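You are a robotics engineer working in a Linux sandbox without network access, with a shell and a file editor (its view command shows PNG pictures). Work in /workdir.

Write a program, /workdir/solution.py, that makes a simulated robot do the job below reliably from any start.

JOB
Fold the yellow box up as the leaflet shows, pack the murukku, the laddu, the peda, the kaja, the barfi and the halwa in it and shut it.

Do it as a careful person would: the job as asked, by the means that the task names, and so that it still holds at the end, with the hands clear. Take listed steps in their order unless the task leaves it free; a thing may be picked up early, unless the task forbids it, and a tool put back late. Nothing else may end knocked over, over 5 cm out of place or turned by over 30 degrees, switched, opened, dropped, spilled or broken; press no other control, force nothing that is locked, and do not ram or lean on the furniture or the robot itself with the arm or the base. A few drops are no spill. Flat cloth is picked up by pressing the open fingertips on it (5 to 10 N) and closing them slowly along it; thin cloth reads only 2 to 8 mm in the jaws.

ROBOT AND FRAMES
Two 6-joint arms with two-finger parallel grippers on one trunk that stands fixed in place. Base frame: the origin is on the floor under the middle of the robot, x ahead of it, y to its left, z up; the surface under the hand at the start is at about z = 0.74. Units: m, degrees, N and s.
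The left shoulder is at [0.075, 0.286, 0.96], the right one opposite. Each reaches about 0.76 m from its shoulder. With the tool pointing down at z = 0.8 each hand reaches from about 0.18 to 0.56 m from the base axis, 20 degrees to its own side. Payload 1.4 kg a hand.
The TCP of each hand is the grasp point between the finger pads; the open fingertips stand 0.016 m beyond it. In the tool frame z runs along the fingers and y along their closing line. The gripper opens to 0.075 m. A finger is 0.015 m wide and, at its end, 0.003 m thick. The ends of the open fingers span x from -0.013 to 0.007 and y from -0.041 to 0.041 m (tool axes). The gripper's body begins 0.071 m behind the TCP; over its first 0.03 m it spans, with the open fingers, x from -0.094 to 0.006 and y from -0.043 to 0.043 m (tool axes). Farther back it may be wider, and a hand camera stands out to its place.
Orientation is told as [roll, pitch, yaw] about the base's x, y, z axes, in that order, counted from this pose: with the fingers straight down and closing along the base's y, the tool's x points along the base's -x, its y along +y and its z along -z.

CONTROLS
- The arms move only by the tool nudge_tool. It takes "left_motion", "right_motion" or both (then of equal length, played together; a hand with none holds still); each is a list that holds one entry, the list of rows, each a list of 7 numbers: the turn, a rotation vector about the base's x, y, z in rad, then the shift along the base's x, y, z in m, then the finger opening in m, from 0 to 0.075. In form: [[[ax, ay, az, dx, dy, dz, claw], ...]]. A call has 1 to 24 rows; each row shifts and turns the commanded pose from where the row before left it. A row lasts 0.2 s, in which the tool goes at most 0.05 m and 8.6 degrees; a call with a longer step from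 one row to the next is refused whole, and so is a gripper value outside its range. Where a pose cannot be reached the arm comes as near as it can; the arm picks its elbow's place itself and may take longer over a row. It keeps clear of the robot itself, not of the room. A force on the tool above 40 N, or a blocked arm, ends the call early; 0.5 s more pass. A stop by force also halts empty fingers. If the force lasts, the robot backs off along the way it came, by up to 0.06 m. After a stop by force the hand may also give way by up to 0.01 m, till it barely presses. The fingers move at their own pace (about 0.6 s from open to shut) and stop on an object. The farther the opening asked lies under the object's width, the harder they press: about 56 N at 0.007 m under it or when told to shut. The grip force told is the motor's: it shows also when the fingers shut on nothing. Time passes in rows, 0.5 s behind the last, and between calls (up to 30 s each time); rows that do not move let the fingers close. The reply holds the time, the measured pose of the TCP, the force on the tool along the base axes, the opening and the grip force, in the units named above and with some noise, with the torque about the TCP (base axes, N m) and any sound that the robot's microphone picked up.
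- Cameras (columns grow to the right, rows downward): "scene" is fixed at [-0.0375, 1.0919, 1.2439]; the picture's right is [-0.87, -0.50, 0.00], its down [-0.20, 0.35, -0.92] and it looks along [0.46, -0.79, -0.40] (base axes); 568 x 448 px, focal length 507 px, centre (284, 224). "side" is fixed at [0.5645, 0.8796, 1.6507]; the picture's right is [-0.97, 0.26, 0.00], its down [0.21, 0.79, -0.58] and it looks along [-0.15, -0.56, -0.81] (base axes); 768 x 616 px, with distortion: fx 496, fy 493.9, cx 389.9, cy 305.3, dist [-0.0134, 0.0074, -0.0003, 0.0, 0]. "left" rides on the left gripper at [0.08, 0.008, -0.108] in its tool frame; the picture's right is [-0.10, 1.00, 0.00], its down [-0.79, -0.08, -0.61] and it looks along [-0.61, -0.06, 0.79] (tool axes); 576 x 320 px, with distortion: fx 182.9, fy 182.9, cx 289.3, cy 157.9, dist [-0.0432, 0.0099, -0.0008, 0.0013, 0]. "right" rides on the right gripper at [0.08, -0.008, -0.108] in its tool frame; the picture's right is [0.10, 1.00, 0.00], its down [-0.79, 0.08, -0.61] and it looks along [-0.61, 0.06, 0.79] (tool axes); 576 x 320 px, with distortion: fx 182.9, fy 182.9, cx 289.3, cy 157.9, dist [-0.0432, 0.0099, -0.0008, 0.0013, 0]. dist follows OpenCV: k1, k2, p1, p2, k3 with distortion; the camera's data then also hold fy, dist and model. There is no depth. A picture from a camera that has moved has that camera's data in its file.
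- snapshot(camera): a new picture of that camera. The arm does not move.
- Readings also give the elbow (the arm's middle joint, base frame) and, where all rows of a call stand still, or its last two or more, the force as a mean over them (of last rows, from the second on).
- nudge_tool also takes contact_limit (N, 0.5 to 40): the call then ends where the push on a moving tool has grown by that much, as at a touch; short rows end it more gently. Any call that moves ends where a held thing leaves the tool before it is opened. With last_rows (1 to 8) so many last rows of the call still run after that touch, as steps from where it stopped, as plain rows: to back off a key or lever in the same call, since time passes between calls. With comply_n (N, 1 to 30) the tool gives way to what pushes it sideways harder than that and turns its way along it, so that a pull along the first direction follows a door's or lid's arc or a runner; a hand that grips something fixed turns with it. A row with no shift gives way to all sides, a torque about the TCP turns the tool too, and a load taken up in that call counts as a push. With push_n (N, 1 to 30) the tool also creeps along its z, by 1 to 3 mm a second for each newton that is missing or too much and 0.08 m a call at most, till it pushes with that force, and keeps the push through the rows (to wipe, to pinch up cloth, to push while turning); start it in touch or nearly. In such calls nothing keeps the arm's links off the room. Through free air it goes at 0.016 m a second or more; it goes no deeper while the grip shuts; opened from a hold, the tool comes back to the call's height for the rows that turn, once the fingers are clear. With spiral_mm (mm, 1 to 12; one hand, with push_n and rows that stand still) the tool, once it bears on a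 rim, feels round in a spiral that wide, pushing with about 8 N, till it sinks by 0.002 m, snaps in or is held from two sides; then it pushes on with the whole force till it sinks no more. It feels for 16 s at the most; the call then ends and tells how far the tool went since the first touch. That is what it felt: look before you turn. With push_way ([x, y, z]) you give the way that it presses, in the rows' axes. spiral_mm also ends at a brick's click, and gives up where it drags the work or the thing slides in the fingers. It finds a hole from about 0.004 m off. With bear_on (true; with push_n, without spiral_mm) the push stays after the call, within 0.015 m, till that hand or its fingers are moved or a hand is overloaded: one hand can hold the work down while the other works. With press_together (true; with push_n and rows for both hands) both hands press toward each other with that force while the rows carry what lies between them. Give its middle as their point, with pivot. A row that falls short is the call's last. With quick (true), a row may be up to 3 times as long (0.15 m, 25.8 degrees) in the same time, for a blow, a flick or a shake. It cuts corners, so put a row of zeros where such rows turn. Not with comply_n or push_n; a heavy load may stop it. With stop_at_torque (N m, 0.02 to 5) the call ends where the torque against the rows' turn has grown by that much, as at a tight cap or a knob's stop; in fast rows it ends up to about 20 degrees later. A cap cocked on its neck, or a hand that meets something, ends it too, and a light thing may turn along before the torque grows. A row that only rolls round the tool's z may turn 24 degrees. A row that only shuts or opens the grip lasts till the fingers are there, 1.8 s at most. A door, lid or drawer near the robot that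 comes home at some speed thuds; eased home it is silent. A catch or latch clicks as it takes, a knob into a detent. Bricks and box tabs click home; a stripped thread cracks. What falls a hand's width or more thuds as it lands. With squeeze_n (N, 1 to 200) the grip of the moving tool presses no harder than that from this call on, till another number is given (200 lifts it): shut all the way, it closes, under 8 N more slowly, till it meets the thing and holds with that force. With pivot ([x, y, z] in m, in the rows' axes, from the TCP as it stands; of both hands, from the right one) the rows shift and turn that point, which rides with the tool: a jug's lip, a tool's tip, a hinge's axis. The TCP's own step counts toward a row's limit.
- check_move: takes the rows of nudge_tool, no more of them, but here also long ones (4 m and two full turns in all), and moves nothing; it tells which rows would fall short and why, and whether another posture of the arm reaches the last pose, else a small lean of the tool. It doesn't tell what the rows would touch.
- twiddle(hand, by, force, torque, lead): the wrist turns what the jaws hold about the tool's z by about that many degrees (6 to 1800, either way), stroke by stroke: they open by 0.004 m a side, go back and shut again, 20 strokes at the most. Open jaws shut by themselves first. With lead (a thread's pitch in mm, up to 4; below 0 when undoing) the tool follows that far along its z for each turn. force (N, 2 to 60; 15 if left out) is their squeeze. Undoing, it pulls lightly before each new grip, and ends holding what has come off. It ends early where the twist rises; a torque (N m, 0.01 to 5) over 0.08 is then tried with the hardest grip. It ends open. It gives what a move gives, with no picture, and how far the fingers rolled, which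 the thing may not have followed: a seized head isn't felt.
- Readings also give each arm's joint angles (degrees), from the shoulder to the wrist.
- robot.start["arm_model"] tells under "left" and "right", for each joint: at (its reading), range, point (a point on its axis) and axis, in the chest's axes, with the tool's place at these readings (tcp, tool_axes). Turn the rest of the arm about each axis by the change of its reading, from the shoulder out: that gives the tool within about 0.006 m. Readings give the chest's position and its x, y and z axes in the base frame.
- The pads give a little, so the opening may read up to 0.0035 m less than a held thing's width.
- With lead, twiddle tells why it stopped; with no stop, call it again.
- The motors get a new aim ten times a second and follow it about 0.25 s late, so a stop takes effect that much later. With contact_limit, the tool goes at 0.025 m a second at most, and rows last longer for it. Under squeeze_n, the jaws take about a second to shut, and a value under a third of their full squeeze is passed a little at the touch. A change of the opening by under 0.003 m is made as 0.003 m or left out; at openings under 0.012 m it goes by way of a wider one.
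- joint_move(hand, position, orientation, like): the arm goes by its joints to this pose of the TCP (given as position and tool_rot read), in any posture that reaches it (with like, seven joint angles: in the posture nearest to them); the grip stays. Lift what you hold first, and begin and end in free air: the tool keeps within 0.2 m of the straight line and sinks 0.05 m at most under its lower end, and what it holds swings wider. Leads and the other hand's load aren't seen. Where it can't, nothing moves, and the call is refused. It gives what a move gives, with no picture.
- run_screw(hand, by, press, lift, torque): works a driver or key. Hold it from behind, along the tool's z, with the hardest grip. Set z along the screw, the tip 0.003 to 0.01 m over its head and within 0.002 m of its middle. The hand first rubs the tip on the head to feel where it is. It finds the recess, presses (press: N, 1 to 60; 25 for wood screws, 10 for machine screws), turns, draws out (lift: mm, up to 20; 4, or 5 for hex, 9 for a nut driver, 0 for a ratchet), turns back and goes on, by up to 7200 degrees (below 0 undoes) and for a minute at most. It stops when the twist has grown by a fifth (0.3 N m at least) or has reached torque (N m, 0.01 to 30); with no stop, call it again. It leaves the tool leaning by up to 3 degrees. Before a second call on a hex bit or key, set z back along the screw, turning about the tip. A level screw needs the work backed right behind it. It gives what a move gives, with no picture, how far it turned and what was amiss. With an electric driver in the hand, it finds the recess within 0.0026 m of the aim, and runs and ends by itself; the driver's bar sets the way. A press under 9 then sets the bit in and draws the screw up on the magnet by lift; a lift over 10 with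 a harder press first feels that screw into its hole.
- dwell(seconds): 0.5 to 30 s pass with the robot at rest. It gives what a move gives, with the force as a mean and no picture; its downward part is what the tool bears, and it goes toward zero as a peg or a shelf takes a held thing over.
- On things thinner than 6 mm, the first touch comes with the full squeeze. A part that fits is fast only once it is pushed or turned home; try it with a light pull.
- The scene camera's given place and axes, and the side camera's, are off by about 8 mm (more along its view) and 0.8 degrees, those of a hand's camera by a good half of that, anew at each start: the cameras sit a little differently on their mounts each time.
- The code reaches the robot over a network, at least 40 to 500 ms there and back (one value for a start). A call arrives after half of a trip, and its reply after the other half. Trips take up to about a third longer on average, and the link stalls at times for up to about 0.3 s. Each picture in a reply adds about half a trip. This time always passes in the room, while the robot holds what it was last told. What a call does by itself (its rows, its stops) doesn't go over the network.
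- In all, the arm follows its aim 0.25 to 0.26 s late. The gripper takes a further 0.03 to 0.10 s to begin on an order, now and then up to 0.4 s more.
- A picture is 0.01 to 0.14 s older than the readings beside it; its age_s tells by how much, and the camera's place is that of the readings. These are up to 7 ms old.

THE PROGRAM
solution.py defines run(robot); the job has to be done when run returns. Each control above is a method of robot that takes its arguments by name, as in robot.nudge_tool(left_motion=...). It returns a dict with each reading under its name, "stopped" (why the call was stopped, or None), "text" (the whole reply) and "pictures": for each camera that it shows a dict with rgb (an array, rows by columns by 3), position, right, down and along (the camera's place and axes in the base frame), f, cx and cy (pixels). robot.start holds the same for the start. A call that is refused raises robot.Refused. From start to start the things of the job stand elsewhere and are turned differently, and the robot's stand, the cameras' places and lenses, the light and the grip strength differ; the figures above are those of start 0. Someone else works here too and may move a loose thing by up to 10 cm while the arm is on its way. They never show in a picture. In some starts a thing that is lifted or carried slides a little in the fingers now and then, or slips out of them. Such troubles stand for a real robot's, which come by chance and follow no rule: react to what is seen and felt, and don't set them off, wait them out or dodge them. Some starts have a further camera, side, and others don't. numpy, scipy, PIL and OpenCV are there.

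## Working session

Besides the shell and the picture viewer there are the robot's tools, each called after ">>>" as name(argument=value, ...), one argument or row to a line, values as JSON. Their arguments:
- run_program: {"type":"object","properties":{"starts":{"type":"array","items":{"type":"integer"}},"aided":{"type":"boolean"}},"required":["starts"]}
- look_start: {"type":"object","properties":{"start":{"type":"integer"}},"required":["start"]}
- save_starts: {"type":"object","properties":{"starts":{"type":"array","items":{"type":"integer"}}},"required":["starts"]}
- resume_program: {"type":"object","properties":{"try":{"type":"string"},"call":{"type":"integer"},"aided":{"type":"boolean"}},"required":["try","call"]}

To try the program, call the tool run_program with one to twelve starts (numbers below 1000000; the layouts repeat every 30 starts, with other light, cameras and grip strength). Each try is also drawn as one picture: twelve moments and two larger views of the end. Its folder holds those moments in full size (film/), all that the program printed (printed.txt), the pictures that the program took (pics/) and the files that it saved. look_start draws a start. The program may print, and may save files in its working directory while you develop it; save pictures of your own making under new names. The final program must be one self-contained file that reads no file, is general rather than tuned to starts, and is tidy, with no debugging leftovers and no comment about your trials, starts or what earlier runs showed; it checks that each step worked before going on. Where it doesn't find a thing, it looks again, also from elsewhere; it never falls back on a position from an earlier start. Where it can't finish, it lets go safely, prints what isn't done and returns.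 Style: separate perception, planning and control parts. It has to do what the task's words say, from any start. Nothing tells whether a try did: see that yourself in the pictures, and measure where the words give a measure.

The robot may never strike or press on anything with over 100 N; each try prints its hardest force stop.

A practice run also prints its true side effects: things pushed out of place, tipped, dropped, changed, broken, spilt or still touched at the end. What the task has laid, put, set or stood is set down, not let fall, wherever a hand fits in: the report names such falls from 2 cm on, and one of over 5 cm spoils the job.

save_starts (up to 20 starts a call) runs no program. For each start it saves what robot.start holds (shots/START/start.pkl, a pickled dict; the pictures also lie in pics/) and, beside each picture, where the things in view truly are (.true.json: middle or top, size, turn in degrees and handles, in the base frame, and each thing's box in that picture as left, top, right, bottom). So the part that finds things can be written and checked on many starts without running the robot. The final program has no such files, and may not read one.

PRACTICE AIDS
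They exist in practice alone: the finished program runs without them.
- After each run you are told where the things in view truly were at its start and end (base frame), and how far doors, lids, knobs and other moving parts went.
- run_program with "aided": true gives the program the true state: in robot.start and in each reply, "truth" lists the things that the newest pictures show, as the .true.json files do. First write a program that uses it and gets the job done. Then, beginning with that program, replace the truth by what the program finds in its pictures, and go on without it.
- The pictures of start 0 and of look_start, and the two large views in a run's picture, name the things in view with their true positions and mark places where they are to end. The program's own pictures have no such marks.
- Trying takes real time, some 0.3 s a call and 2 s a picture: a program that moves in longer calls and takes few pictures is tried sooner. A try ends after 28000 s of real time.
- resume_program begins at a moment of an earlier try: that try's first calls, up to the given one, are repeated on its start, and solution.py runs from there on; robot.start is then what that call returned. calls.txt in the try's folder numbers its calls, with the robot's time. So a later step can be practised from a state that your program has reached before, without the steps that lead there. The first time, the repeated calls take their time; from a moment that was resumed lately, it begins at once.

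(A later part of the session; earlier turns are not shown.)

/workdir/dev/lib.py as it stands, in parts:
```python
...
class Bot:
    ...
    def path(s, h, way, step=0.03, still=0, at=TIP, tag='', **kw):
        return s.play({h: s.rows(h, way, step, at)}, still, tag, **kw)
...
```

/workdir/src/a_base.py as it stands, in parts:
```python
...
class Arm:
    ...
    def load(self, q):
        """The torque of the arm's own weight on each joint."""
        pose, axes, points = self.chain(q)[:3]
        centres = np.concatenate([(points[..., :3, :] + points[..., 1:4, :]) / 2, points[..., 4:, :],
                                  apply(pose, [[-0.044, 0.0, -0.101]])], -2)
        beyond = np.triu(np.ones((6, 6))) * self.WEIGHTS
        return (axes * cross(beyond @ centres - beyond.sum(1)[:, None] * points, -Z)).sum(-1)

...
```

```bash
cd /workdir && cat src/d_control.py src/e_job.py
```

```text
# ======================================================================== control

class Hand:
    """One arm: turns wanted true poses into rows of nudge_tool, making up for the joints' friction."""

    def __init__(self, name, start):
        chest = shift(*start["chest position"])
        chest[:3, :3] = Rotation.from_matrix(np.array(start["chest axes"], float).T).as_matrix()
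        self.name = name
        self.side = 1 if name == "left" else -1
        self.arm = Arm(start["arm_model"][name], chest)
        self.way = np.zeros(6)                                     # the way each joint last turned
        self.run = np.zeros(6)                                     # and how far it has come that way
        self.lags = []                                             # drag terms and lags seen in free air
        self.read(start)
        self.grip = float(np.clip(self.opening, 0.0, WIDE))
        self.restart()

    def restart(self):
        """Take the measured pose as the commanded one, as the robot does after a stop."""
        self.aim = self.command = self.q                           # joint angles last wanted and commanded
        self.push = np.zeros(3)                                    # force last wanted
        self.sent = self.arm.chain(self.q)[0] @ shift(z=-TIP)      # pose last commanded
        self.rows = []

    def read(self, reply):
        tcp = shift(*reply[self.name + "_position"])
        tcp[:3, :3] = Rotation.from_euler("xyz", reply[self.name + "_tool_rot"], degrees=True).as_matrix()
        self.q = self.arm.angles(tcp @ DOWN @ shift(z=TIP))
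        self.opening = reply[self.name + "_grip_width"]
        self.force = np.array(reply[self.name + "_force"], float)

    def pose(self):
        """Where the fingertips are, with the links bent by what the motors' lag says they push."""
        lag = self.command - self.q
        band = [self.arm.drag_terms(self.q, np.full(6, way), self.push) @ self.arm.drag for way in (-1.0, 1.0)]
        torques = Arm.STIFFNESS * np.radians(lag - np.clip(lag, *band))
        return self.arm.pose(self.q - Arm.SAG * torques, self.way)

    def learn_drag(self):
        """After a move in free air, refit the friction to how far the joints trail."""
        terms = self.arm.drag_terms(self.q, self.way, self.push)
        self.lags += list(np.c_[terms, self.command - self.q - terms @ Arm.DRAG_MEAN][np.abs(self.run) > 2.0])
        if self.lags:
            terms, lags = np.array(self.lags)[:, :-1] * Arm.DRAG_SPREAD, np.clip(np.array(self.lags)[:, -1], -2.0, 2.0)
            self.arm.drag = Arm.DRAG_MEAN + Arm.DRAG_SPREAD * np.linalg.solve(terms.T @ terms + 0.1 * np.eye(13), terms.T @ lags)

    def tip(self):
        return self.pose()[:3, 3]

    def goal(self):
        return self.arm.pose(self.aim)

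    def postures(self):
        return Postures(self.arm, self.aim, self.grip, self.push)

    def add_row(self, q, push):
        """Queue the row that takes the joints to q while the fingertips push with that force."""
        self.way = np.clip(self.way + (q - self.aim + 0.2 * self.arm.give(q, push - self.push)) / 0.06, -1.0, 1.0)
        self.run = np.where(self.run * self.way >= np.abs(self.run), self.run, 0.0) + q - self.aim
        self.command = np.clip(q + self.arm.drag_terms(q, self.way, push) @ self.arm.drag + self.arm.give(q, push),
                               self.arm.limits[:, 0] + 1.2, self.arm.limits[:, 1] - 1.2)
        tcp = self.arm.chain(self.command)[0] @ shift(z=-TIP)
        self.rows.append([*np.radians(turn_between(self.sent, tcp)), *(tcp - self.sent)[:3, 3], self.grip])
        self.aim, self.sent, self.push = q, tcp, push

    def to(self, pose=None, grip=None, force=np.zeros(3), step=0.03, rows=1):
        """Queue a straight move to a pose, during which the push changes evenly to the one given."""
        poses = between(self.goal(), self.goal() if pose is None else pose, step)
        path = np.vstack([self.aim, self.aim if pose is None else self.arm.solve(poses)])
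        if self.arm.room(path[1:]).min() < 0.5:
            raise Failure(f"out of reach {self.name} {path[self.arm.room(path).argmin()].round()}")
        before, opening, count = self.push, self.grip, max(rows, len(poses))
        for part in np.arange(1, count + 1) / count:
            if grip is not None:
                self.grip = float(grip if pose is None else opening * (1.0 - part) + grip * part)
            q = np.array([np.interp(part, np.linspace(0.0, 1.0, len(path)), angles) for angles in path.T])
            self.add_row(q, before + (force - before) * part)
        return self

    def swing(self, way):
        """Queue a move by the joints through these postures."""
        for q in way:
            count = max(np.abs(q - self.aim).max() / 7.0, norm((self.arm.pose(q) - self.goal())[:3, 3]) / 0.035)
            for step in np.linspace(self.aim, q, int(np.ceil(count - 0.01)) + 1)[1:]:
                self.add_row(step, np.zeros(3))
        return self


class Rig:
    """The robot: both hands and the cameras."""

    def __init__(self, robot):
        self.robot = robot
        self.left, self.right = self.hands = [Hand(name, robot.start) for name in HANDS]

    def other(self, hand):
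        return self.right if hand is self.left else self.left

    def play(self, rest=1, **options):
        """Run the queued rows of one or both hands together, followed by some rows at rest."""
        moving = [hand for hand in self.hands if hand.rows]
        if not moving:
            return None
        count = max(len(hand.rows) for hand in moving) + rest
        table = np.array([hand.rows + [[0.0] * 6 + [hand.grip]] * (count - len(hand.rows)) for hand in moving])
        splits = np.ceil(np.maximum(norm(table[..., :3]) / 0.148, norm(table[..., 3:6]) / 0.049).max(0) + 1e-9)
        table[..., :6] /= splits[:, None]
        table = np.repeat(table, splits.astype(int), axis=1)
        for first in range(0, table.shape[1], 24):
            motions = {hand.name + "_motion": [part[first:first + 24].tolist()] for hand, part in zip(moving, table)}
            reply = self.robot.nudge_tool(**motions, **options)
            for hand in self.hands:
                hand.rows = []
                hand.read(reply)
            short = [f"{key}: {reply[key]}" for key in reply if "out of reach" in key]
            if short:
                raise Failure(short[0])
            if reply["stopped"]:
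                for hand in self.hands:
                    hand.restart()
                raise Failure(str(reply["stopped"]))
        return reply

    def parked(self, hand):
        return shift(0.29, 0.38 * hand.side, 0.95) @ leaning(15.0, 0.0, 20.0 * hand.side)

    def bring(self, goals, blocks):
        """Take the hands through free air to their poses, one after the other, making way if need be."""
        moves = list(goals.items())
        parks = [(hand, self.parked(hand)) for hand in self.hands if norm(hand.push) == 0.0]
        plans = [moves, moves[::-1]] + [[park] + order for order in (moves, moves[::-1]) for park in parks if park[0] is not order[0][0]]
        for plan in plans:
            standing, ways = {hand: hand.postures() for hand in self.hands}, []
            at = {hand: hand.aim for hand in self.hands}
            for hand, pose in plan:
                way = route(hand.arm, at[hand], hand.arm.solve(pose), hand.grip, blocks, standing[self.other(hand)])
                if way is None:
                    break
                at[hand], standing[hand] = way[-1], Postures(hand.arm, way[-1], hand.grip)
                ways.append((hand, way))
            else:
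                for hand, way in ways:
                    hand.swing(way)
                    self.play()
                    hand.learn_drag()
                return
        raise Failure("no free way for the hands")


# ======================================================================== the job

HOLD = 14.0         # N with which one hand holds the floor down


class Job:
    def __init__(self, rig):
        self.rig = rig
        self.box = None
        self.room = []

    def blocks(self, without=()):
        return self.room + panel_blocks(self.box, without)

    def follow(self, hand, poses, ways, extra, push, most, step, grips=None):
        """Push a flap along a path, feeling out the force that it takes. Gives the index that was reached."""
        points = poses[:, :3, 3]
        along = np.r_[0.0, np.cumsum(norm(np.diff(points, axis=0)))]
        reached, stalls = 0, 0
        for _ in range(int(3 * along[-1] / step) + 6):
            if along[reached] > along[-1] - 0.003 or stalls > 1:
                break
            aim = min(np.searchsorted(along, along[reached] + step), len(points) - 1)
            hand.to(poses[aim], None if grips is None else grips[aim], extra[aim] + push * ways[aim], rows=3)
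            self.rig.tag = f'{aim}/{len(points) - 1} t{push:.1f}'  # DEV
            self.rig.play()
            off = norm(points - hand.tip())
            if off.min() > 0.025:
                break
            stalls = stalls + (push >= most) if along[off.argmin()] < along[reached] + 0.002 else 0
            reached = off.argmin()
            push = np.clip(push + 130.0 * (along[aim] - along[reached]), 0.0, most)
        return reached

    def shut_fingers(self):
        for hand in self.rig.hands:
            if hand.grip > 0.0:
                hand.to(grip=0.0, rows=4)
        self.rig.play()

    def slide(self, target, spots):
        """Slide the box to another pose under the fingertips of both hands."""
        rig, options = self.rig, []
        moves = between(self.box.pose, target, 0.008, 2.0) @ inverse(self.box.pose)
        for hand in rig.hands:
            poses, costs = press_poses(self.box.pose, np.array(spots) * [1, hand.side])
            free = Options(hand, poses[:, None], costs, self.blocks(), keep=400)
            paths = np.concatenate([free.paths, moves[-1] @ free.paths], 1)
            options.append(Options(hand, paths, 1.0 - free.scores, self.room))
        chosen = best_pair([options[::-1]], "slide the box")
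        rig.bring({hand: shift(z=0.06) @ path[0] for hand, path in chosen}, self.blocks())
        for hand, path in chosen:
            hand.to(shift(z=0.012) @ path[0], rows=3).to(path[0], rows=3).to(force=-7.0 * Z, rows=3)
            for move in moves:
                hand.to(move @ path[0], force=2.6 * unit((path[1] - path[0])[:3, 3]) - 7.0 * Z)
        rig.play()
        for hand, path in chosen:
            hand.to(force=-7.0 * Z, rows=3).to(rows=2).to(shift(z=0.07) @ path[1], step=0.015)
        rig.play()
        self.box.pose = target

    def hold_and_reach(self, paths, costs, grips, forces, touched, spots, task):
        """Choose a hand and one of the paths for it, and have the other hand hold the floor down meanwhile."""
        rig = self.rig
        holds, awkward = press_poses(self.box.pose, spots)
        (worker, path), (helper, (hold,)) = best_pair(
            [(Options(hand, paths, costs, self.blocks(touched), grips, forces),
              Options(rig.other(hand), holds[:, None], awkward, self.blocks(), force=-HOLD * Z)) for hand in rig.hands], task)
        rig.robot.say('PLAN', task, worker.name, round(best_pair.log[0], 2), [(o.numbers[k], round(o.scores[k], 2)) for o, k in best_pair.log[1]], 'gap', (best_pair.log[1][0][0].postures[best_pair.log[1][0][1]].slack_to(best_pair.log[1][1][0].postures[best_pair.log[1][1][1]]) * 1000).round(), 'hold', (inverse(self.box.pose) @ hold)[:3, 2:].T.round(2).tolist())  # DEV
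        rig.bring({helper: shift(z=0.06) @ hold, worker: shift(z=0.06) @ path[0]}, self.blocks())
        helper.to(shift(z=0.012) @ hold, rows=3).to(shift(z=-0.003) @ hold, rows=4).to(rows=1)
        helper.to(force=-3.0 * Z, rows=2).to(force=-HOLD * Z, rows=4)
        rig.play()
        return worker, helper, path

    def let_go(self, helper):
        helper.to(force=-5.0 * Z, rows=2).to(rows=2).to(shift(z=0.06) @ helper.goal(), step=0.015)
        self.rig.play()

    def raise_side(self, name):
        """Ratchet a side up by its edge, then crease it so far over that it springs back to upright."""
        rig, side = self.rig, 1 if name == "left side" else -1
        out = self.box.frame(name, 0.0)[:3, 0]

        def stroke(axes, first, last):
            angles = np.arange(first, last + 0.5)
            depth = min(0.0515 * np.sin(np.radians(first)), 0.015)
            flap = self.box.frame(name, angles)
            points = apply(flap, [0.0515, side * 0.03, -CARD / 2]) - depth * np.where(angles[:, None] < 90, Z, flap[:, :3, 0])
            inward = np.interp(angles, (10, 25, 50, 80, 100), (11.0, 9.0, 4.0, 2.0, 0.5)) if depth > 0.003 else np.full(len(angles), 16.0)
            ways = flap[:, :3, 2] * np.minimum(1.0, (angles - first) / (12 + 0.6 * first))[:, None]
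            return placed(axes, points + 0.004 * out + bulge(axes, -Z) * Z), ways, -inward[:, None] * flap[:, :3, 0]

        ahead = np.arange(0.0, 41.0, 5.0)
        paths, ways, extra = stroke((self.box.pose @ leaning(ahead, -2.0 * side))[:, None], 0.0, 140.0)
        paths[:, 0, :3, 3] += 0.008 * out
        worker, helper, path = self.hold_and_reach(paths, ahead / 60, 0.0, 6.0 * ways + extra * np.linspace(1, 0, len(extra))[:, None] ** 2, (name,),
                                                   [(u, -side * 0.025) for u in (-0.06, -0.03, 0.0)], "raise the " + name)
        for _ in range(6):
            first = self.box.angles[name]
            last = 24.0 + 3.0 * first if first < 17.0 else 142.0
            poses, ways, extra = stroke(path[0], first, last)
            aside, down = shift(*(0.008 * out)), -5.0 * Z * (first < 5.0)
            worker.to(aside @ poses[0], step=0.008).to(force=down, rows=2)
            worker.to(poses[0], force=extra[0] / 4 + down, rows=2).to(force=extra[0] + down, rows=3)
            helper.to(force=extra[0] * [-0.5, -0.5, 0.0] - HOLD * Z, rows=len(worker.rows))
            rig.play()
            reached = self.follow(worker, poses, ways, extra, 6.0 if last < 90 else 5.0, 9.0 if last < 90 else 7.0, 0.011 if last < 90 else 0.014)
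            if first + reached > 90.0:
                for k in np.linspace(reached, max(0, int(70 - first)), 5).astype(int):
                    worker.to(poses[k])
                worker.to(aside @ aside @ worker.goal())
            else:
                worker.to(placed(poses[0], [*(poses[0, :2, 3] + 0.016 * out[:2]), poses[reached, 2, 3]]), rows=5)
            helper.to(force=-HOLD * Z, rows=4)
            rig.play()
            self.box.angles[name] = max(first, 0.6 * (first + reached - 12.0))
            if self.box.angles[name] > 70.0:
                break
        worker.to(shift(z=0.04) @ worker.goal())
        self.let_go(helper)

    def fold_ear(self, name):
        """Sweep an ear round, far enough for it to spring back to nearly a right angle.

        The finger leans outward and so pushes low down; a push near the top would tip the side in and jam the ear.
        """
        rig, side = self.rig, 1 if name.startswith("left") else -1
        angles = np.arange(self.box.angles[name] - 16.0, 145.0, 4.0)
        flap = self.box.frame(name, angles)
        ways = flap[:, :3, 2]
        ahead, left, yaw = grid((0, 12, 24, 34), (6, 12, 18, 24, 30), range(-150, 151, 25))
        axes = (self.box.pose @ leaning(ahead, -side * left, yaw))[:, None]
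        heights = np.interp(angles, (5, 100), (0.009, 0.026)) * np.sign(flap[0, 2, 1])
        points = (flap @ shift(np.interp(angles, (40, 90), (0.053, 0.044)), heights, -CARD / 2))[:, :3, 3]
        paths = placed(axes, points - np.maximum(bulge(axes, ways), bulge(axes, ways, 0.022)) * ways * [1, 1, 0])
        overhang = (bulge(axes, ways * [1, 1, 0], 0.04) - bulge(axes, ways * [1, 1, 0]))[:, (angles > 0) & (angles < 40), 0].max(1, initial=-1.0)
        worker, helper, path = self.hold_and_reach(
            paths, np.where(overhang < -0.001, 3.0 * (1.0 + axes[:, 0, 2, 2]), np.inf), 0.0, 2.0 * ways, (name, Box.PARENT[name]),
            [(u, -side * v) for u in (-0.06, -0.02, 0.02, 0.06) for v in (0.02, 0.05)], "fold the " + name)
        worker.to(path[0], step=0.012)
        rig.play()
        reached = self.follow(worker, path, ways, 0.0 * ways, 1.5, 4.0, 0.022)
        for k in np.linspace(reached, max(0, reached - 20), 5).astype(int):
            worker.to(path[k])
        worker.to(shift(z=0.065) @ worker.goal(), step=0.015)
        rig.play()
        self.let_go(helper)
        self.box.angles[name] = 78.0

    def front_stroke(self, axes, keys, depth):
        """The far finger's way on the inner wall, with the way of its push, its further force and the opening.

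        Each key holds the angles of the front wall, the wall top and the inner wall, the force along the card,
        the shares of the push that go across the card and straight down, and the opening.
        """
        pose, totals = self.box.pose, np.array(keys)[:, :3].sum(1)
        angles = np.arange(totals[0], totals[-1] + 0.5)
        wall, top, inner, inward, normal, down, grips = (np.interp(angles, totals, column) for column in zip(*keys))
        flap = self.box.folded({"front wall": wall, "wall top": top, "inner wall": inner}).frame("inner wall")
        across = (inverse(pose) @ axes)[..., 1, 3:]
        points = (apply(flap, [0.05, 0.0, -CARD / 2]) + 0.003 * (np.abs(across) > 0.036) * flap[:, :3, 0] + across * pose[:3, 1]
                  - depth * np.where(angles[:, None] < 90, Z, flap[:, :3, 0])
                  - (grips / 2 + np.interp(angles, (170, 190), (0.004, 0.0)))[:, None] * pose[:3, 0])
        return (placed(axes, points + bulge(axes, -Z) * Z), normal[:, None] * flap[:, :3, 2] - down[:, None] * Z,
                -inward[:, None] * flap[:, :3, 0], grips)

    def roll_front(self):
        """Raise the front wall by its free edge, roll that over the ears and pinch it home."""
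        rig = self.rig
        over = [(79, 88, 13, 0, 0, 1, 0.062), (85, 90, 30, 0, 0, 1, 0.037), (88, 90, 57, 0, 0, 1, 0.031)]
        left, yaw, across = grid((-4, 0, 4), (-90, 90), (-0.054, -0.024, 0.0, 0.024, 0.054))
        paths, ways, extra, grips = self.front_stroke((self.box.pose @ shift(y=across) @ leaning(2.0, left, yaw))[:, None],
                                                      [(0, 0, 0, 0, 0, 0, 0), (97, 14, 13, 1, 1, 0, 0)] + over, 0.0)
        paths[:, 0, :3, 3] -= 0.012 * self.box.pose[:3, 0]
        paths[:, 200:, 2, 3] += 0.012
        worker, helper, path = self.hold_and_reach(
            paths, np.abs(left) / 12 + np.abs(across), grips, 7.0 * ways + extra,
            ("front wall", "wall top", "inner wall", "left front ear", "right front ear"),
            [(u, v) for u in (-0.02, 0.02) for v in (-0.065, -0.045, -0.025, 0.025, 0.045, 0.065)], "roll the front wall")
        for _ in range(7):
            wall, top, inner = (self.box.angles[name] for name in ("front wall", "wall top", "inner wall"))
            if top > 25.0:
                keys, push, most, step = [(wall, top, inner, 0, 0, 0, 0.062), (80, top + 12, inner + 6, 0, 0.3, 0.4, 0.062)] + over, 4.5, 8.0, 0.012
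            elif wall > 9.0:
                keys, push, most, step = [(wall, top, inner, 7, 0, 0, 0), (wall + 20, top + 7, 7, 4, 1, 0, 0), (85, top + 8, 7, 1, 1, 0, 0),
                                          (97, top + 14, 13, 1, 1.5, 0, 0), (97, 62, 13, 1, 2, 0, 0)], 2.0, 4.5, 0.016
            else:
                keys, push, most, step = [(wall, top, inner, 8, 0, 0, 0), (wall + 13, 10, 9, 8, 1, 0, 0), (25 + 3 * wall, 10, 9, 7 - wall / 2, 1, 0, 0)], 2.0, 4.0, 0.016
            poses, ways, extra, grips = self.front_stroke(path[0], keys, min(0.108 * np.sin(np.radians(wall)), 0.016))
            ahead = self.box.pose[:3, 0]
            aside, down = shift(*(-0.012 * ahead)), -6.0 * Z * (wall < 2.0)
            worker.to(aside @ poses[0], grips[0], step=0.01).to(force=down, rows=2)
            worker.to(poses[0], force=extra[0] / 2 + down, rows=2).to(force=extra[0] + down, rows=3)
            helper.to(force=extra[0] * [-0.4, -0.4, 0.0] - HOLD * Z, rows=len(worker.rows))
            rig.play()
            if top > 25: save(rig)  # DEV
            reached = self.follow(worker, poses, ways, extra, push, most, step, grips)
            if top > 25.0 and reached > len(poses) - 25:
                break
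            for k in range(reached, 70, -15) if top > 25.0 or wall > 9.0 else ():
                worker.to(poses[k], grips[k])
            worker.to(placed(poses[0], [*(poses[0, :2, 3] - 0.016 * ahead[:2]), poses[:reached + 1, 2, 3].max()]), rows=5)
            helper.to(force=-HOLD * Z, rows=4)
            rig.play()
            self.box.angles["front wall"] = max(wall, 0.6 * (min(wall + reached, 115) - 33.0))
            self.box.angles["wall top"] = max(top, 0.6 * (wall + reached - 122.0))
            self.look()
        rig.snap(helper.name); save(rig)  # DEV
        self.pinch_home(worker)
        self.let_go(helper)

    def pinch_home(self, worker):
        rig = self.rig
        place = apply(inverse(self.box.pose), worker.goal()[:3, 3])
        worker.to(placed(worker.goal(), apply(self.box.pose, [-0.083, place[1], 0.02])), 0.0, -2.0 * Z, rows=5)
        rig.play(3, squeeze_n=16.0)
        worker.to(rows=2).to(grip=0.04, rows=3).to(shift(z=0.07) @ worker.goal(), step=0.015)
        rig.play()
```

```bash
cd /workdir && cat dev/devtools.py dev/steps.py dev/exp_14.py dev/exp_9.py tools/exp.sh tools/dry.py tools/log.sh && ls runs | tail -5
```

```text
import pickle, sys, time, os
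np.set_printoptions(precision=1, suppress=True, linewidth=220)
class Spy:
    """wraps the robot: remembers truth, logs"""
    def __init__(s, robot):
        s.r = robot; s.start = robot.start; s.Refused = robot.Refused; s.T = {}; s.now = {}; s.n = 0; s.note(robot.start); s.out = open('log.txt', 'w'); s.last = robot.start; s.shown = {}
    def note(s, r):
        if 'truth' in r: s.now = {t['name'].replace('yellow box ', '').replace('lid wing', 'wing'): t for t in r['truth']}; s.T.update(s.now)
    def say(s, *a): print(*a, file=s.out, flush=True)
    def __getattr__(s, name):
        def call(**kw):
            r = getattr(s.r, name)(**kw); s.n += 1; s.note(r)
            if 't' in r: s.last = r
            return r
        return call
    def angles(s):
        b = s.now.get('yellow box'); items = {}
        if b: items['box'] = f"{b['centre'][0]*1000:.0f},{b['centre'][1]*1000:.0f},{b['centre'][2]*1000-741:.0f} y{b['yaw']+90:.0f} t{b['tilt']}"
        for n, t in sorted(s.now.items()):
            if 'now' in t: items[n] = f"{''.join(w[0] for w in n.split())}={round(t['now'], 1 if 0.5 < abs(t['now']) < 25 else None)}"
        out = [v for k, v in items.items() if s.shown.get(k, v[:v.find('=')] + '=0') != v]; s.shown.update(items)
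        return '| ' + ' '.join(out)
def fmt(v, d=0): return ','.join(f'{x:.{d}f}' for x in v)
class DevRig(Rig):
    tag = ''; frame = np.eye(4); data = []
    def play(s, rest=1, **kw):
        moving = [h for h in s.hands if h.rows]; r = Rig.play(s, rest, **kw); I = inverse(s.frame)
        if r is None: return
        s.tag = s.tag or sys._getframe(1).f_code.co_name
        extra = {k: str(v)[:90] for k, v in r.items() if not k.startswith(('left_', 'right_', 'chest', 'left j', 'right j', 'stops so', 'stopped in')) and k not in ('text', 't', 'truth', 'pictures') and v}
        txt = ''
        for h in moving:
            a, b = I @ h.goal(), I @ h.pose()
            txt += f" {h.name[0]} {fmt(a[:3,3]*1000)} e {fmt((b-a)[:3,3]*1000)} {norm(turn_between(a,b)):.0f}d F {fmt(I[:3,:3]@h.force)} g{h.opening*1000:.0f}"
            s.data.append((h.name, h.q, h.aim, h.command, h.way, h.force, r[h.name + '_moment'], s.tag))
        s.robot.say(f"#{s.robot.n} {s.tag}{txt}", s.robot.angles(), extra or '')
        pickle.dump(s.data, open('data.pkl', 'wb')); s.tag = ''
        return r
    def snap(s, *cams):
        for c in cams:
            r = s.robot.snapshot(camera=c); a = s.robot.angles()
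            if len(a) > 2: s.robot.say(f'#{s.robot.n} snap', c, a)
            pickle.dump((c, r['pictures'][c], {h.name: (h.q, h.way, h.opening) for h in s.hands}, s.robot.now, dict(s.robot.T)), open(f'snap{s.robot.n:04d}.pkl', 'wb'))
        return r['pictures'][c]
    def box(s, **exp):
        T = s.robot.T; b = T['yellow box']
        box = Box(shift(b['centre'][0], b['centre'][1], TABLE_Z) @ turn(Z, b['yaw'] + 90.0), {n: T[n]['now'] for n in Box.PARENT if n in T and 'now' in T[n]})
        for n in Box.PARENT:
            k = ''.join(w[0] for w in n.split())
            if k in exp and ('fake' in s.robot.last or n not in T): box.angles[n] = exp[k]
        s.frame = box.pose; return box
def setup(robot, start=0, state=None):
    spy = Spy(robot); errs, Rb, c = pickle.load(open(f'/workdir/dev/cal{start}.pkl', 'rb'))
    if state: spy.start = pickle.load(open(f'/workdir/shots/{start}/start.pkl', 'rb'))
    rig = DevRig(spy)
    for h in rig.hands:
        e = errs[h.name].copy(); i = [0, 1, 2, 3, 4, 5, 9, 10, 14, 15, 16]; e[i] = np.degrees(e[i]); e[8] -= 0.003; h.arm.errors = e
    rig.frame = shift(*c); rig.frame[:3, :3] = Rb
    if state:
        spy.n, st, T, rig.frame = pickle.load(open('/workdir/runs/' + state, 'rb')); spy.T = T | spy.T
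        for h in rig.hands: h.__dict__.update(st[h.name]); h.run = h.run * 0; h.learn_drag()
    return rig
def save(rig):
    pickle.dump((rig.robot.n, {h.name: {k: v for k, v in h.__dict__.items() if k != 'arm'} for h in rig.hands}, rig.robot.T, rig.frame), open(f'state{rig.robot.n}.pkl', 'wb')); rig.robot.say('SAVED', rig.robot.n)
def mm(x=0, y=0, z=0): return shift(x / 1000, y / 1000, z / 1000)
def guarded(f):
    def run(robot):
        try: f(robot)
        except Failure as e: print('FAIL', e)
    return run
def devjob(robot, start=9, state=None, **exp):
    rig = setup(robot, start, state); job = Job(rig); T = rig.robot.T; t = T['pink tray']; P = shift(*t['centre'][:2], TABLE_Z) @ turn(Z, t['yaw'] + 90.0)
    job.room = [Block(P, [-.14, -.1, 0], [.14, .1, .014]), Block(P, [-.115, -.07, 0], [.115, .075, .04]), Block(np.eye(4), [.45, P[1, 3] + .53, .7], [.8, 1.2, 1.02])]
    def look():
        old = job.box; rig.snap('side'); job.box = rig.box(**exp)
        if old and 'fake' in rig.robot.last: job.box = old
        elif old: job.box.angles = {n: job.box.angles[n] if n in rig.robot.now else a for n, a in old.angles.items()}
        rig.frame = job.box.pose
    job.look = look; job.box = rig.box(**exp)
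    return job, rig
def go(rig, tag, **kw): rig.tag = tag; return rig.play(**kw)
def grasp(r, t, slant=0, flip=0):
    """in a flap's frame; slant>0: fingers point toward +y; flip=0: camera toward -y"""
    return mm(r, t, 0) @ turn(Z, -slant) @ np.array([[0, 0, -1, 0], [-1, 0, 0, 0], [0, 1, 0, 0], [0, 0, 0, 1.]]) @ turn(Z, 180. * flip)
@guarded
def run(robot):
    job, rig = devjob(robot, state='028_start9/state208.pkl'); L, R = rig.hands
    L.to(shift(z=0.04) @ L.goal()); rig.play(); job.shut_fingers(); job.look()
    job.roll_front(); job.look(); save(rig)
@guarded
def run(robot):
    job, rig = devjob(robot); L, R = rig.hands; job.shut_fingers()
    y = float(os.environ.get('BY', 0.145))
    if 'BY' in os.environ:
        job.box.pose = shift(0.36, y, 0.74)
        for b in job.room: b.into = b.into @ shift(y=0.145 - y)
    job.slide(shift(0.36, y, 0.74), [(-0.04, 0.12), (0.02, 0.12)]); job.look()
    for n in ('right side', 'left side'): job.raise_side(n); job.look()
    save(rig)
    for n in ('right front ear', 'left front ear', 'right back ear', 'left back ear'): job.fold_ear(n); job.look()
    save(rig)
    job.slide(shift(0.425, y - 0.02, 0.74), [(u, 0.05) for u in (-0.06, -0.02, 0.02, 0.06)]); job.look(); save(rig)
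    job.roll_front(); job.look(); save(rig)
#!/bin/bash
# exp.sh name [start] < body : builds a dev solution.py and dry-runs it
cd /workdir; cat > dev/exp_$1.py; cat src/a_base.py src/c_plan.py src/d_control.py src/e_job.py dev/devtools.py dev/steps.py dev/exp_$1.py > solution.py; python3 tools/dry.py $2
"""dry run of a dev solution against a perfect fake robot: shows reach problems and crashes"""
import sys,os,pickle,builtins
sys.path.insert(0,'/workdir/tools'); from rect import truth
S={}; exec(compile(open('/workdir/solution.py').read(),'/workdir/solution.py','exec'),S); np=S['np']; Rot=S['Rotation']
s=int(sys.argv[1]) if len(sys.argv)>1 else 9
class Fake:
    Refused=RuntimeError
    def __init__(f):
        f.start=pickle.load(open(f'/workdir/shots/{s}/start.pkl','rb')); f.n=0
        if 'state=' not in open('/workdir/solution.py').read().split('def run(robot)')[-1]: f.start['truth']=list(truth(s).values())
    def snapshot(f,camera): return {'pictures':{camera:{}}}
    def nudge_tool(f,**kw): f.n+=1; return {'stopped':None,'t':0,'left_moment':0,'right_moment':0,'fake':1}
read=S['Hand'].read
def rd(h,r):
    if 'fake' in r: h.q=h.aim; h.opening=h.grip
    else: read(h,r)
S['Hand'].read=rd
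seen=[]; 
def pr(*a,**k):
    if 'file' in k: return builtins.print(*a,**k)
    if len(seen)<14 and (F.n,a[:2]) not in seen: seen.append((F.n,a[:2])); builtins.print(F.n,*a)
S['print']=pr
os.makedirs('/tmp/dry',exist_ok=True); os.chdir('/tmp/dry'); F=Fake(); S['run'](F); print('calls',F.n)
#!/bin/bash
cd /workdir; d=$(ls -d runs/* | tail -1); echo $d; cat $d/log.txt | cut -c1-${1:-190} | sed 's/np\.[a-z0-9]*//g'
025_start9
026_start9
027_start9
028_start9
029_start9
```

```bash
cd /workdir && tools/log.sh 230 | head -50; ls start0/pics
```

```text
runs/029_start9
#209 run l -84,53,130 e 4,-2,3 1d F -0,-1,-0 g40 | 451,131,0 y-3 t0 fw=56 iw=0.9 lfe=77 rbe=76 rfe=81 rs=78 wt=36 
#210 shut_fingers l -84,53,130 e 3,-1,4 1d F 1,-0,-1 g0 |  
PLAN roll the front wall left 2.81 [((14), (0.95)), ((372), (0.97))] gap [45. 61. 59. 52. 33. 28. 27. 20. 21.] hold [[0.0, 0.24, -0.97], [-0.02, -0.06, 0.0]]
#212 bring r -20,-65,64 e 6,-1,-0 1d F -3,-1,-0 g0 | ls=74 
#213 bring l -213,54,60 e -2,2,-2 1d F -0,1,0 g0 |  
#214 hold_and_reach r -20,-65,1 e 4,-2,2 1d F -3,-3,15 g0 |  
#215 roll_front l -149,54,88 e 1,-4,-1 0d F -2,0,0 g62 r -20,-65,1 e 4,-2,2 1d F -3,-2,16 g0 |  
SAVED 215
#216 11/142 t4.5 l -136,54,90 e -1,-3,-2 0d F -2,-1,1 g62 | fw=62 lfe=79 rfe=82 wt=37 
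#217 21/142 t4.7 l -124,54,90 e -1,-4,-2 0d F -3,0,1 g62 | fw=68 iw=1.3 lfe=81 rfe=83 rs=77 wt=40 
#218 31/142 t4.8 l -113,54,88 e -1,-4,-2 1d F -3,-0,1 g62 | fw=73 iw=2.4 lfe=83 rfe=85 wt=44 
#219 42/142 t4.8 l -101,54,84 e -2,-4,-2 1d F -2,1,0 g62 | fw=79 iw=3.4 lfe=87 ls=72 rfe=87 wt=48 
#220 57/142 t5.0 l -94,54,76 e 2,-4,-2 1d F -3,1,3 g62 | fw=85 iw=5.8 lfe=99 rfe=94 wt=54 
#221 77/142 t4.7 l -89,54,62 e 8,-4,3 2d F -1,1,5 g62 | fw=93 iw=7.9 lfe=115 ls=76 rfe=108 rs=80 wt=59 
#222 92/142 t4.6 l -81,54,51 e 4,-4,9 2d F -4,0,10 g58 | iw=13.0 lfe=118 ls=79 rfe=111 rs=82 wt=63 
#223 103/142 t4.8 l -73,54,44 e 3,-4,14 2d F -6,-0,13 g45 | fw=92 iw=14.4 lfe=120 ls=82 rfe=112 rs=84 wt=67 
#224 111/142 t5.7 l -69,54,39 e 1,-3,17 1d F -6,-0,16 g38 | iw=16.2 lfe=121 ls=84 rs=85 wt=68 
#225 112/142 t7.2 l -69,54,38 e 1,-3,16 1d F -5,-0,17 g39 | 452,131,0 y-3 t0 iw=18.7 lfe=122 ls=86 rs=86 wt=70 
#226 115/142 t8.0 l -69,54,37 e 2,-3,16 1d F -3,-1,20 g36 | fw=91 iw=19.0 ls=87 rs=87 wt=72 
#227 116/142 t8.0 l -69,54,36 e 2,-3,17 1d F -5,-1,20 g36 | iw=18.0 wt=73 
#228 roll_front l -165,54,90 e 3,-0,-1 1d F 2,-0,0 g62 r -20,-65,1 e 4,-3,2 1d F -2,-2,16 g0 | 452,131,0 y-4 t0 fw=56 iw=7.2 lfe=78 rfe=81 rs=80 wt=41 
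#230 roll_front l -141,50,87 e 1,-3,-2 1d F -2,0,0 g62 r -20,-65,1 e 4,-2,2 1d F -2,-2,16 g0 |  
SAVED 230
#231 11/131 t4.5 l -129,50,87 e -0,-2,-1 0d F -3,0,1 g62 | fw=62 lfe=80 rfe=83 wt=42 
#232 22/131 t4.5 l -116,50,86 e -0,-2,-2 0d F -2,0,1 g62 | fw=68 iw=7.9 lfe=82 rfe=84 rs=79 wt=48 
#233 33/131 t4.5 l -105,50,83 e -0,-3,-2 1d F -3,1,2 g62 | fw=74 iw=8.7 lfe=84 ls=73 rfe=86 wt=52 
#234 45/131 t4.5 l -95,50,77 e 1,-3,-1 0d F -2,1,3 g62 | fw=81 iw=10.5 lfe=94 rfe=88 rs=78 wt=55 
#235 63/131 t4.3 l -89,50,64 e 6,-3,3 2d F -2,1,4 g62 | fw=87 iw=13.0 lfe=107 ls=76 rfe=100 rs=80 wt=59 
#236 76/131 t4.5 l -85,50,54 e 9,-2,6 2d F -4,3,7 g62 | fw=92 iw=15.8 lfe=117 ls=79 rfe=108 rs=82 wt=61 
#237 92/131 t4.1 l -73,50,44 e 5,-2,13 2d F -6,1,11 g45 | iw=20.8 lfe=119 ls=82 rs=84 wt=63 
#238 101/131 t4.7 l -69,50,38 e 4,-2,17 2d F -3,-1,14 g39 | iw=21.3 lfe=120 ls=84 rs=85 wt=66 
#239 105/131 t6.0 l -69,50,36 e 3,-1,19 2d F -2,-1,19 g37 | iw=19.2 ls=85 wt=69 
#240 104/131 t7.7 l -69,50,37 e 3,-1,18 2d F -3,-0,20 g37 | fw=91 iw=17.9 rs=86 wt=70 
#241 105/131 t8.0 l -69,50,36 e 3,-1,19 2d F -3,-1,21 g37 | iw=17.0 wt=71 
#242 104/131 t8.0 l -69,50,37 e 3,-1,17 2d F -2,1,17 g36 | iw=16.8 
#243 roll_front l -157,50,87 e 2,-0,-0 1d F 2,-1,-0 g62 r -20,-65,1 e 4,-2,2 1d F -1,-1,16 g0 | fw=56 iw=8.8 lfe=78 rfe=81 rs=80 wt=41 
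#245 roll_front l -140,50,87 e 1,-1,-0 0d F -2,-0,-1 g62 r -20,-65,1 e 4,-2,2 1d F -1,-2,16 g0 |  
SAVED 245
#246 11/129 t4.5 l -128,50,87 e -1,-2,0 1d F -3,1,1 g62 | fw=61 lfe=80 rfe=82 wt=43 
#247 21/129 t4.6 l -117,50,86 e -2,-2,-1 1d F -2,-0,1 g62 | fw=65 iw=9.9 lfe=81 rfe=83 rs=79 wt=50 
#248 31/129 t4.8 l -106,50,83 e -2,-2,-2 1d F -4,-0,2 g62 | fw=71 iw=10.7 lfe=83 ls=73 rfe=85 wt=52 
#249 42/129 t4.9 l -95,50,78 e -0,-2,-2 0d F -3,1,3 g62 | fw=79 iw=12.1 lfe=92 rfe=87 rs=78 wt=55 
#250 60/129 t4.7 l -89,50,65 e 5,-2,2 1d F -1,1,4 g62 | fw=86 iw=15.1 lfe=105 ls=75 rfe=98 rs=80 wt=58 
#251 74/129 t4.8 l -86,50,55 e 10,-2,6 3d F -1,2,7 g62 | fw=92 iw=17.2 lfe=117 ls=79 rfe=108 rs=82 wt=59 
#252 91/129 t4.3 l -73,50,44 e 5,-1,14 2d F -6,0,13 g46 | iw=23.2 lfe=119 ls=82 rs=83 wt=60 
#253 99/129 t5.1 l -69,50,39 e 4,-1,17 2d F -4,0,14 g38 | iw=24.6 lfe=120 ls=84 rs=84 wt=63 
#254 103/129 t6.3 l -69,50,36 e 4,-0,19 2d F -3,-1,18 g38 | iw=22.2 rfe=109 rs=85 wt=66 
#255 103/129 t7.9 l -69,50,36 e 4,0,19 2d F -2,-0,20 g38 | iw=20.6 wt=67 
#256 103/129 t8.0 l -69,50,36 e 3,0,19 2d F -3,0,20 g38 | iw=19.8 ls=85 wt=68 
000_left.json
000_left.png
000_right.json
000_right.png
000_scene.json
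000_scene.png
000_side.json
000_side.png
```

```bash
cd /workdir && ls runs/029_start9 runs/029_start9/film runs/029_start9/pics | head -70; python3 - <<'E'
import json
t=json.load(open('shots/9/pics/000_side.true.json')) if __import__('os').path.exists('shots/9/pics/000_side.true.json') else None
print(json.dumps(t)[:3500])
E
```

```text
runs/029_start9:
calls.txt
data.pkl
film
film.png
log.txt
pics
printed.txt
snap0211.pkl
snap0229.pkl
snap0244.pkl
snap0259.pkl
snap0273.pkl
snap0287.pkl
snap0301.pkl
snap0315.pkl
snap0316.pkl
snap0320.pkl
solution.py
state215.pkl
state230.pkl
state245.pkl
state260.pkl
state274.pkl
state288.pkl
state302.pkl
state316.pkl
state320.pkl

runs/029_start9/film:
00_383s.png
01_404s.png
02_427s.png
03_427s.png
04_450s.png
05_474s.png
06_500s.png
07_527s.png
08_555s.png
09_555s.png
10_585s.png
11_604s.png

runs/029_start9/pics:
255_side.json
255_side.png
258_side.json
258_side.png
278_side.json
278_side.png
294_side.json
294_side.png
310_side.json
310_side.png
325_side.json
325_side.png
339_side.json
339_side.png
354_side.json
354_side.png
369_side.json
369_side.png
370_right.json
370_right.png
374_side.json
374_side.png
{"time_s": 0.0, "things": [{"name": "yellow box", "centre": [0.363, 0.128, 0.741], "size": [0.193, 0.173, 0.003], "yaw": -82.0, "tilt": 0, "foot_top_z": [0.74, 0.743], "box": [357, 235, 454, 309]}, {"name": "murukku", "centre": [0.351, -0.092, 0.753], "size": [0.05, 0.05, 0.017], "yaw": -106.0, "tilt": 0, "foot_top_z": [0.744, 0.761], "box": [387, 198, 406, 213]}, {"name": "yellow box inside", "top": [0.364, 0.128, 0.743], "size": [0.166, 0.136], "yaw": -82.0}, {"name": "laddu", "centre": [0.349, -0.181, 0.761], "size": [0.037, 0.037, 0.034], "yaw": -99.0, "tilt": 0, "foot_top_z": [0.744, 0.778], "box": [385, 172, 399, 187]}, {"name":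 "peda", "centre": [0.437, -0.093, 0.753], "size": [0.042, 0.042, 0.018], "yaw": -92.0, "tilt": 0, "foot_top_z": [0.744, 0.762], "box": [353, 200, 370, 214]}, {"name": "kaja", "centre": [0.435, -0.183, 0.753], "size": [0.038, 0.029, 0.019], "yaw": -85.0, "tilt": 0, "foot_top_z": [0.744, 0.763], "box": [352, 175, 365, 192]}, {"name": "barfi", "centre": [0.523, -0.095, 0.753], "size": [0.04, 0.04, 0.018], "yaw": -78.0, "tilt": 0, "foot_top_z": [0.744, 0.762], "box": [316, 200, 336, 218]}, {"name": "halwa", "centre": [0.521, -0.185, 0.754], "size": [0.044, 0.03, 0.02], "yaw": -71.0, "tilt": 0, "foot_top_z": [0.744, 0.764], "box": [316, 177, 333, 195]}, {"name": "yellow box right front ear", "centre": [0.267, -0.008, 0.741], "handles": [[0.244, -0.007, 0.741]], "moves": "turns", "axis": [-0.13, 0.99, 0.0], "pivot": [0.297, -0.005, 0.741], "now": -0.0, "shut_open": [90.0, 0.0], "box": [421, 220, 450, 235]}, {"name": "yellow box front wall", "centre": [0.251, 0.113, 0.741], "moves": "turns", "axis": [-0.13, 0.99, 0.0], "pivot": [0.277, 0.116, 0.741], "now": -0.0, "shut_open": [90.0, 0.0], "box": [428, 231, 477, 295]}, {"name": "yellow box wall top", "centre": [0.223, 0.109, 0.741], "moves": "turns", "axis": [-0.13, 0.99, 0.0], "pivot": [0.226, 0.109, 0.741], "now": -0.0, "shut_open": [90.0, 0.0], "box": [449, 232, 478, 289]}, {"name": "yellow box inner wall", "centre": [0.195, 0.105, 0.741], "handles": [[0.178, 0.103, 0.741]], "moves": "turns", "axis": [-0.13, 0.99, 0.0], "pivot": [0.22, 0.108, 0.741], "now": -0.0, "shut_open": [90.0, 0.0], "box": [452, 230, 499, 288]}, {"name": "yellow box right side", "centre": [0.379, 0.006, 0.741], "moves": "turns", "axis": [-0.99, -0.13, 0.0], "pivot": [0.376, 0.032, 0.741], "now": 0.0, "shut_open": [90.0, 0.0], "box": [353, 222, 427, 249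]}, {"name": "pink tray", "centre": [0.436, -0.138, 0.747], "size": [0.2, 0.28, 0.014], "yaw": -91.0, "tilt": 0, "foot_top_z": [0.74, 0.754], "box": [303, 167, 420, 229]}, {"name": "dishcloth", "centre": [0.356, -0.447, 0.759], "corners": [[0.295, -0.516, 0.777], [0.465, -0.524, 0.755], [0.5, -0.372, 0.741], [0.286, -0.363, 0.753]], "top_z": 0.801, "own_corners": [[0.314, -0.424, 0.741], [0.311, -0.503, 0.747], [0.453, -0.494, 0.742], [0.5, -0.372, 0.741]], "lies_open": 0.27, "box": [327, 99, 411, 147]}, {"name": "yellow box left front ear", "centre": [0.235, 0.234, 0.741], "handles": [[0.214, 0.22, 0.741]], "moves": "turns", "axis": [-0.13, 0.99, 0.0], "pivot": [0.264, 0.238, 0.741], "now": -0.0, "shut_open": [90.0, 0.0], "box": [453, 290, 484, 310]}]}
```

View /workdir/start0/pics/000_side.png

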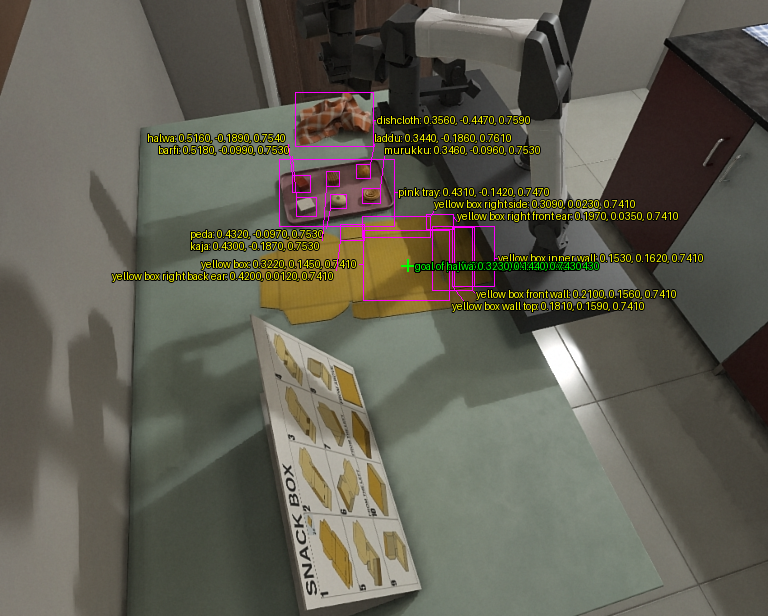

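```bash
cd /workdir && grep -n -E "ls=|rs=" runs/016_start9/log.txt | sed 's/np\.[a-z0-9]*//g' | cut -c1-175 | head -60; cat runs/016_start9/printed.txt | head
```

```text
1:#51 over l -20,25,15 e -3,2,-1 1d F -0,0,0 g0 | 374,145,1 y6 t0 rs=58 
4:#54 16/109 t5.0 r -20,-118,36 e -2,1,-4 0d F -3,-3,-0 g0 | rs=74 
5:#55 32/109 t5.0 r -20,-104,39 e -2,2,-4 0d F -3,-4,-2 g0 | rs=91 
6:#56 56/109 t4.8 r -20,-88,37 e -2,-5,-2 1d F -2,-7,0 g0 | rs=102 
7:#57 71/109 t5.4 r -20,-79,32 e -3,-5,-1 1d F -3,-5,2 g0 | rs=117 
8:#58 86/109 t6.0 r -20,-72,26 e -3,-4,0 1d F -2,-5,4 g0 | rs=134 
9:#59 103/109 t6.4 r -20,-66,16 e -3,-9,9 2d F -3,-5,9 g0 | rbe=-4.9 rfe=-4.9 rs=137 
10:#60 105/109 t8.1 r -20,-66,15 e -3,-9,9 2d F -3,-4,10 g0 | rbe=-9.3 rfe=-9.3 rs=139 
11:#61 107/109 t9.8 r -20,-65,14 e -3,-9,10 2d F -1,-5,12 g0 | rbe=-14.4 rfe=-14.4 rs=142 
12:#62 109/109 t10.0 r -20,-65,13 e -4,-9,10 2d F -3,-5,14 g0 | rbe=-18.1 rfe=-18.1 rs=143 
13:#63 109/109 t10.0 r -20,-65,13 e -4,-8,10 2d F -2,-6,14 g0 | rbe=-20.8 rfe=-20.8 rs=144 
15:#65 109/109 t10.0 r -20,-65,13 e -4,-8,9 2d F -3,-5,13 g0 | rbe=-23.6 rfe=-23.7 rs=145 
17:#67 109/109 t10.0 r -20,-65,13 e -4,-8,9 2d F -3,-5,12 g0 | rbe=-26 rfe=-26 rs=146 
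20:#70 let l -20,25,3 e -4,1,1 1d F -1,4,22 g0 r -20,-136,35 e -4,-2,-5 1d F 3,1,-0 g0 | rbe=-12.1 rfe=-12.1 rs=87 
28:#78 12/24 t6.0 l -20,151,11 e -2,0,-1 1d F -1,14,-2 g0 | ls=12.6 
29:#79 23/24 t6.1 l -20,148,20 e -2,0,-2 1d F 1,15,-1 g0 | ls=21.7 
30:#80 24/24 t6.5 l -20,148,21 e -2,0,-2 1d F 1,15,0 g0 | ls=23.7 
31:#81 let l -20,168,19 e -1,-7,-1 2d F 2,-0,-0 g0 r -20,-25,3 e -1,-1,1 0d F 1,-4,21 g0 | ls=6.8 
33:#84 12/38 t6.0 l -20,150,11 e -1,1,-2 1d F -0,8,-2 g0 | ls=17.9 
34:#85 22/38 t6.2 l -20,146,19 e -1,2,-4 1d F 0,8,-3 g0 | ls=26 
35:#86 30/38 t6.7 l -20,143,25 e -1,1,-2 1d F -1,7,-2 g0 | ls=36 
36:#87 38/38 t7.1 l -20,138,31 e -1,-0,-1 1d F -1,6,-2 g0 | ls=46 
37:#88 let l -20,168,30 e -2,-6,-2 1d F 2,-1,-1 g0 r -20,-25,3 e -1,-1,1 1d F -1,-3,20 g0 | ls=19.3 
38:#90 push l -20,150,3 e -0,0,-1 0d F -3,11,4 g0 r -20,-26,3 e -2,-2,1 1d F 0,-7,20 g0 | ls=18.4 
39:#91 16/146 t5.0 l -20,143,16 e -0,1,-2 0d F -1,8,-0 g0 | ls=34 
40:#92 30/146 t5.2 l -20,135,26 e -0,-0,-1 0d F 0,7,-0 g0 | ls=49 
41:#93 45/146 t5.4 l -20,124,33 e -0,-0,-1 0d F 1,6,0 g0 | ls=64 
42:#94 60/146 t5.5 l -20,112,38 e -0,-3,-1 1d F 0,4,0 g0 | ls=82 
43:#95 82/146 t5.1 l -20,95,39 e -0,-2,-1 1d F -1,5,0 g0 | ls=100 
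44:#96 107/146 t4.9 l -20,80,33 e -1,-1,-0 0d F -3,3,5 g0 | ls=124 
45:#97 130/146 t4.8 l -20,69,22 e -2,3,5 1d F -2,4,9 g0 | lbe=-4.5 lfe=-4.5 ls=137 
46:#98 143/146 t5.5 l -20,65,14 e -2,5,10 1d F -2,3,15 g0 | lbe=-17.1 lfe=-17.1 ls=143 
47:#99 146/146 t7.0 l -20,65,12 e -3,5,10 1d F -2,3,16 g0 | lbe=-25 lfe=-25 ls=146 
48:#100 146/146 t8.4 l -20,65,12 e -3,4,9 1d F -2,3,17 g0 | lbe=-30 lfe=-30 ls=148 
49:#101 146/146 t9.8 l -20,65,12 e -3,3,8 1d F -0,2,17 g0 | lbe=-40 lfe=-40 ls=150 
50:#102 146/146 t10.0 l -20,65,12 e -2,1,3 1d F -1,2,14 g0 | lbe=-69 lfe=-69 ls=158 
51:#103 146/146 t10.0 l -20,65,12 e -2,1,3 1d F -1,1,13 g0 | lbe=-71 lfe=-71 ls=159 
56:#108 146/146 t10.0 l -20,65,12 e -2,1,3 1d F 0,2,14 g0 | ls=160 
60:#112 let l -20,136,35 e -3,-0,-4 1d F 2,-0,-0 g0 r -20,-26,3 e -1,-1,1 1d F -1,-3,19 g0 | lbe=-42 lfe=-42 ls=96 
65:#117 pinch r -0,-97,23 e -3,3,1 1d F -2,-2,-1 g2 | 373,150,1 y6 t0 ls=95 rfe=-12.0 rs=89 
67:#119 left front ear l -117,122,24 e -6,1,-2 1d F -0,1,1 g0 | 374,150,0 y6 t0 lfe=-46 ls=91 
FAIL 02
right_grasp_force: 50.1
right_joint angles: [48.3, 48.7, 0.0, 80.8, 36.7, 101.3, 41.6]
right_elbow: [0.205, -0.1369, 1.134]
left joints allow a turn about the tool's z of: [90.0, 0.0]
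chest position: [-0.0002, -0.0001, 0.9601]
chest axes: [[1.0, 0.0, 0.0001], [0.0, 1.0, 0.0], [-0.0001, 0.0, 1.0]]
```

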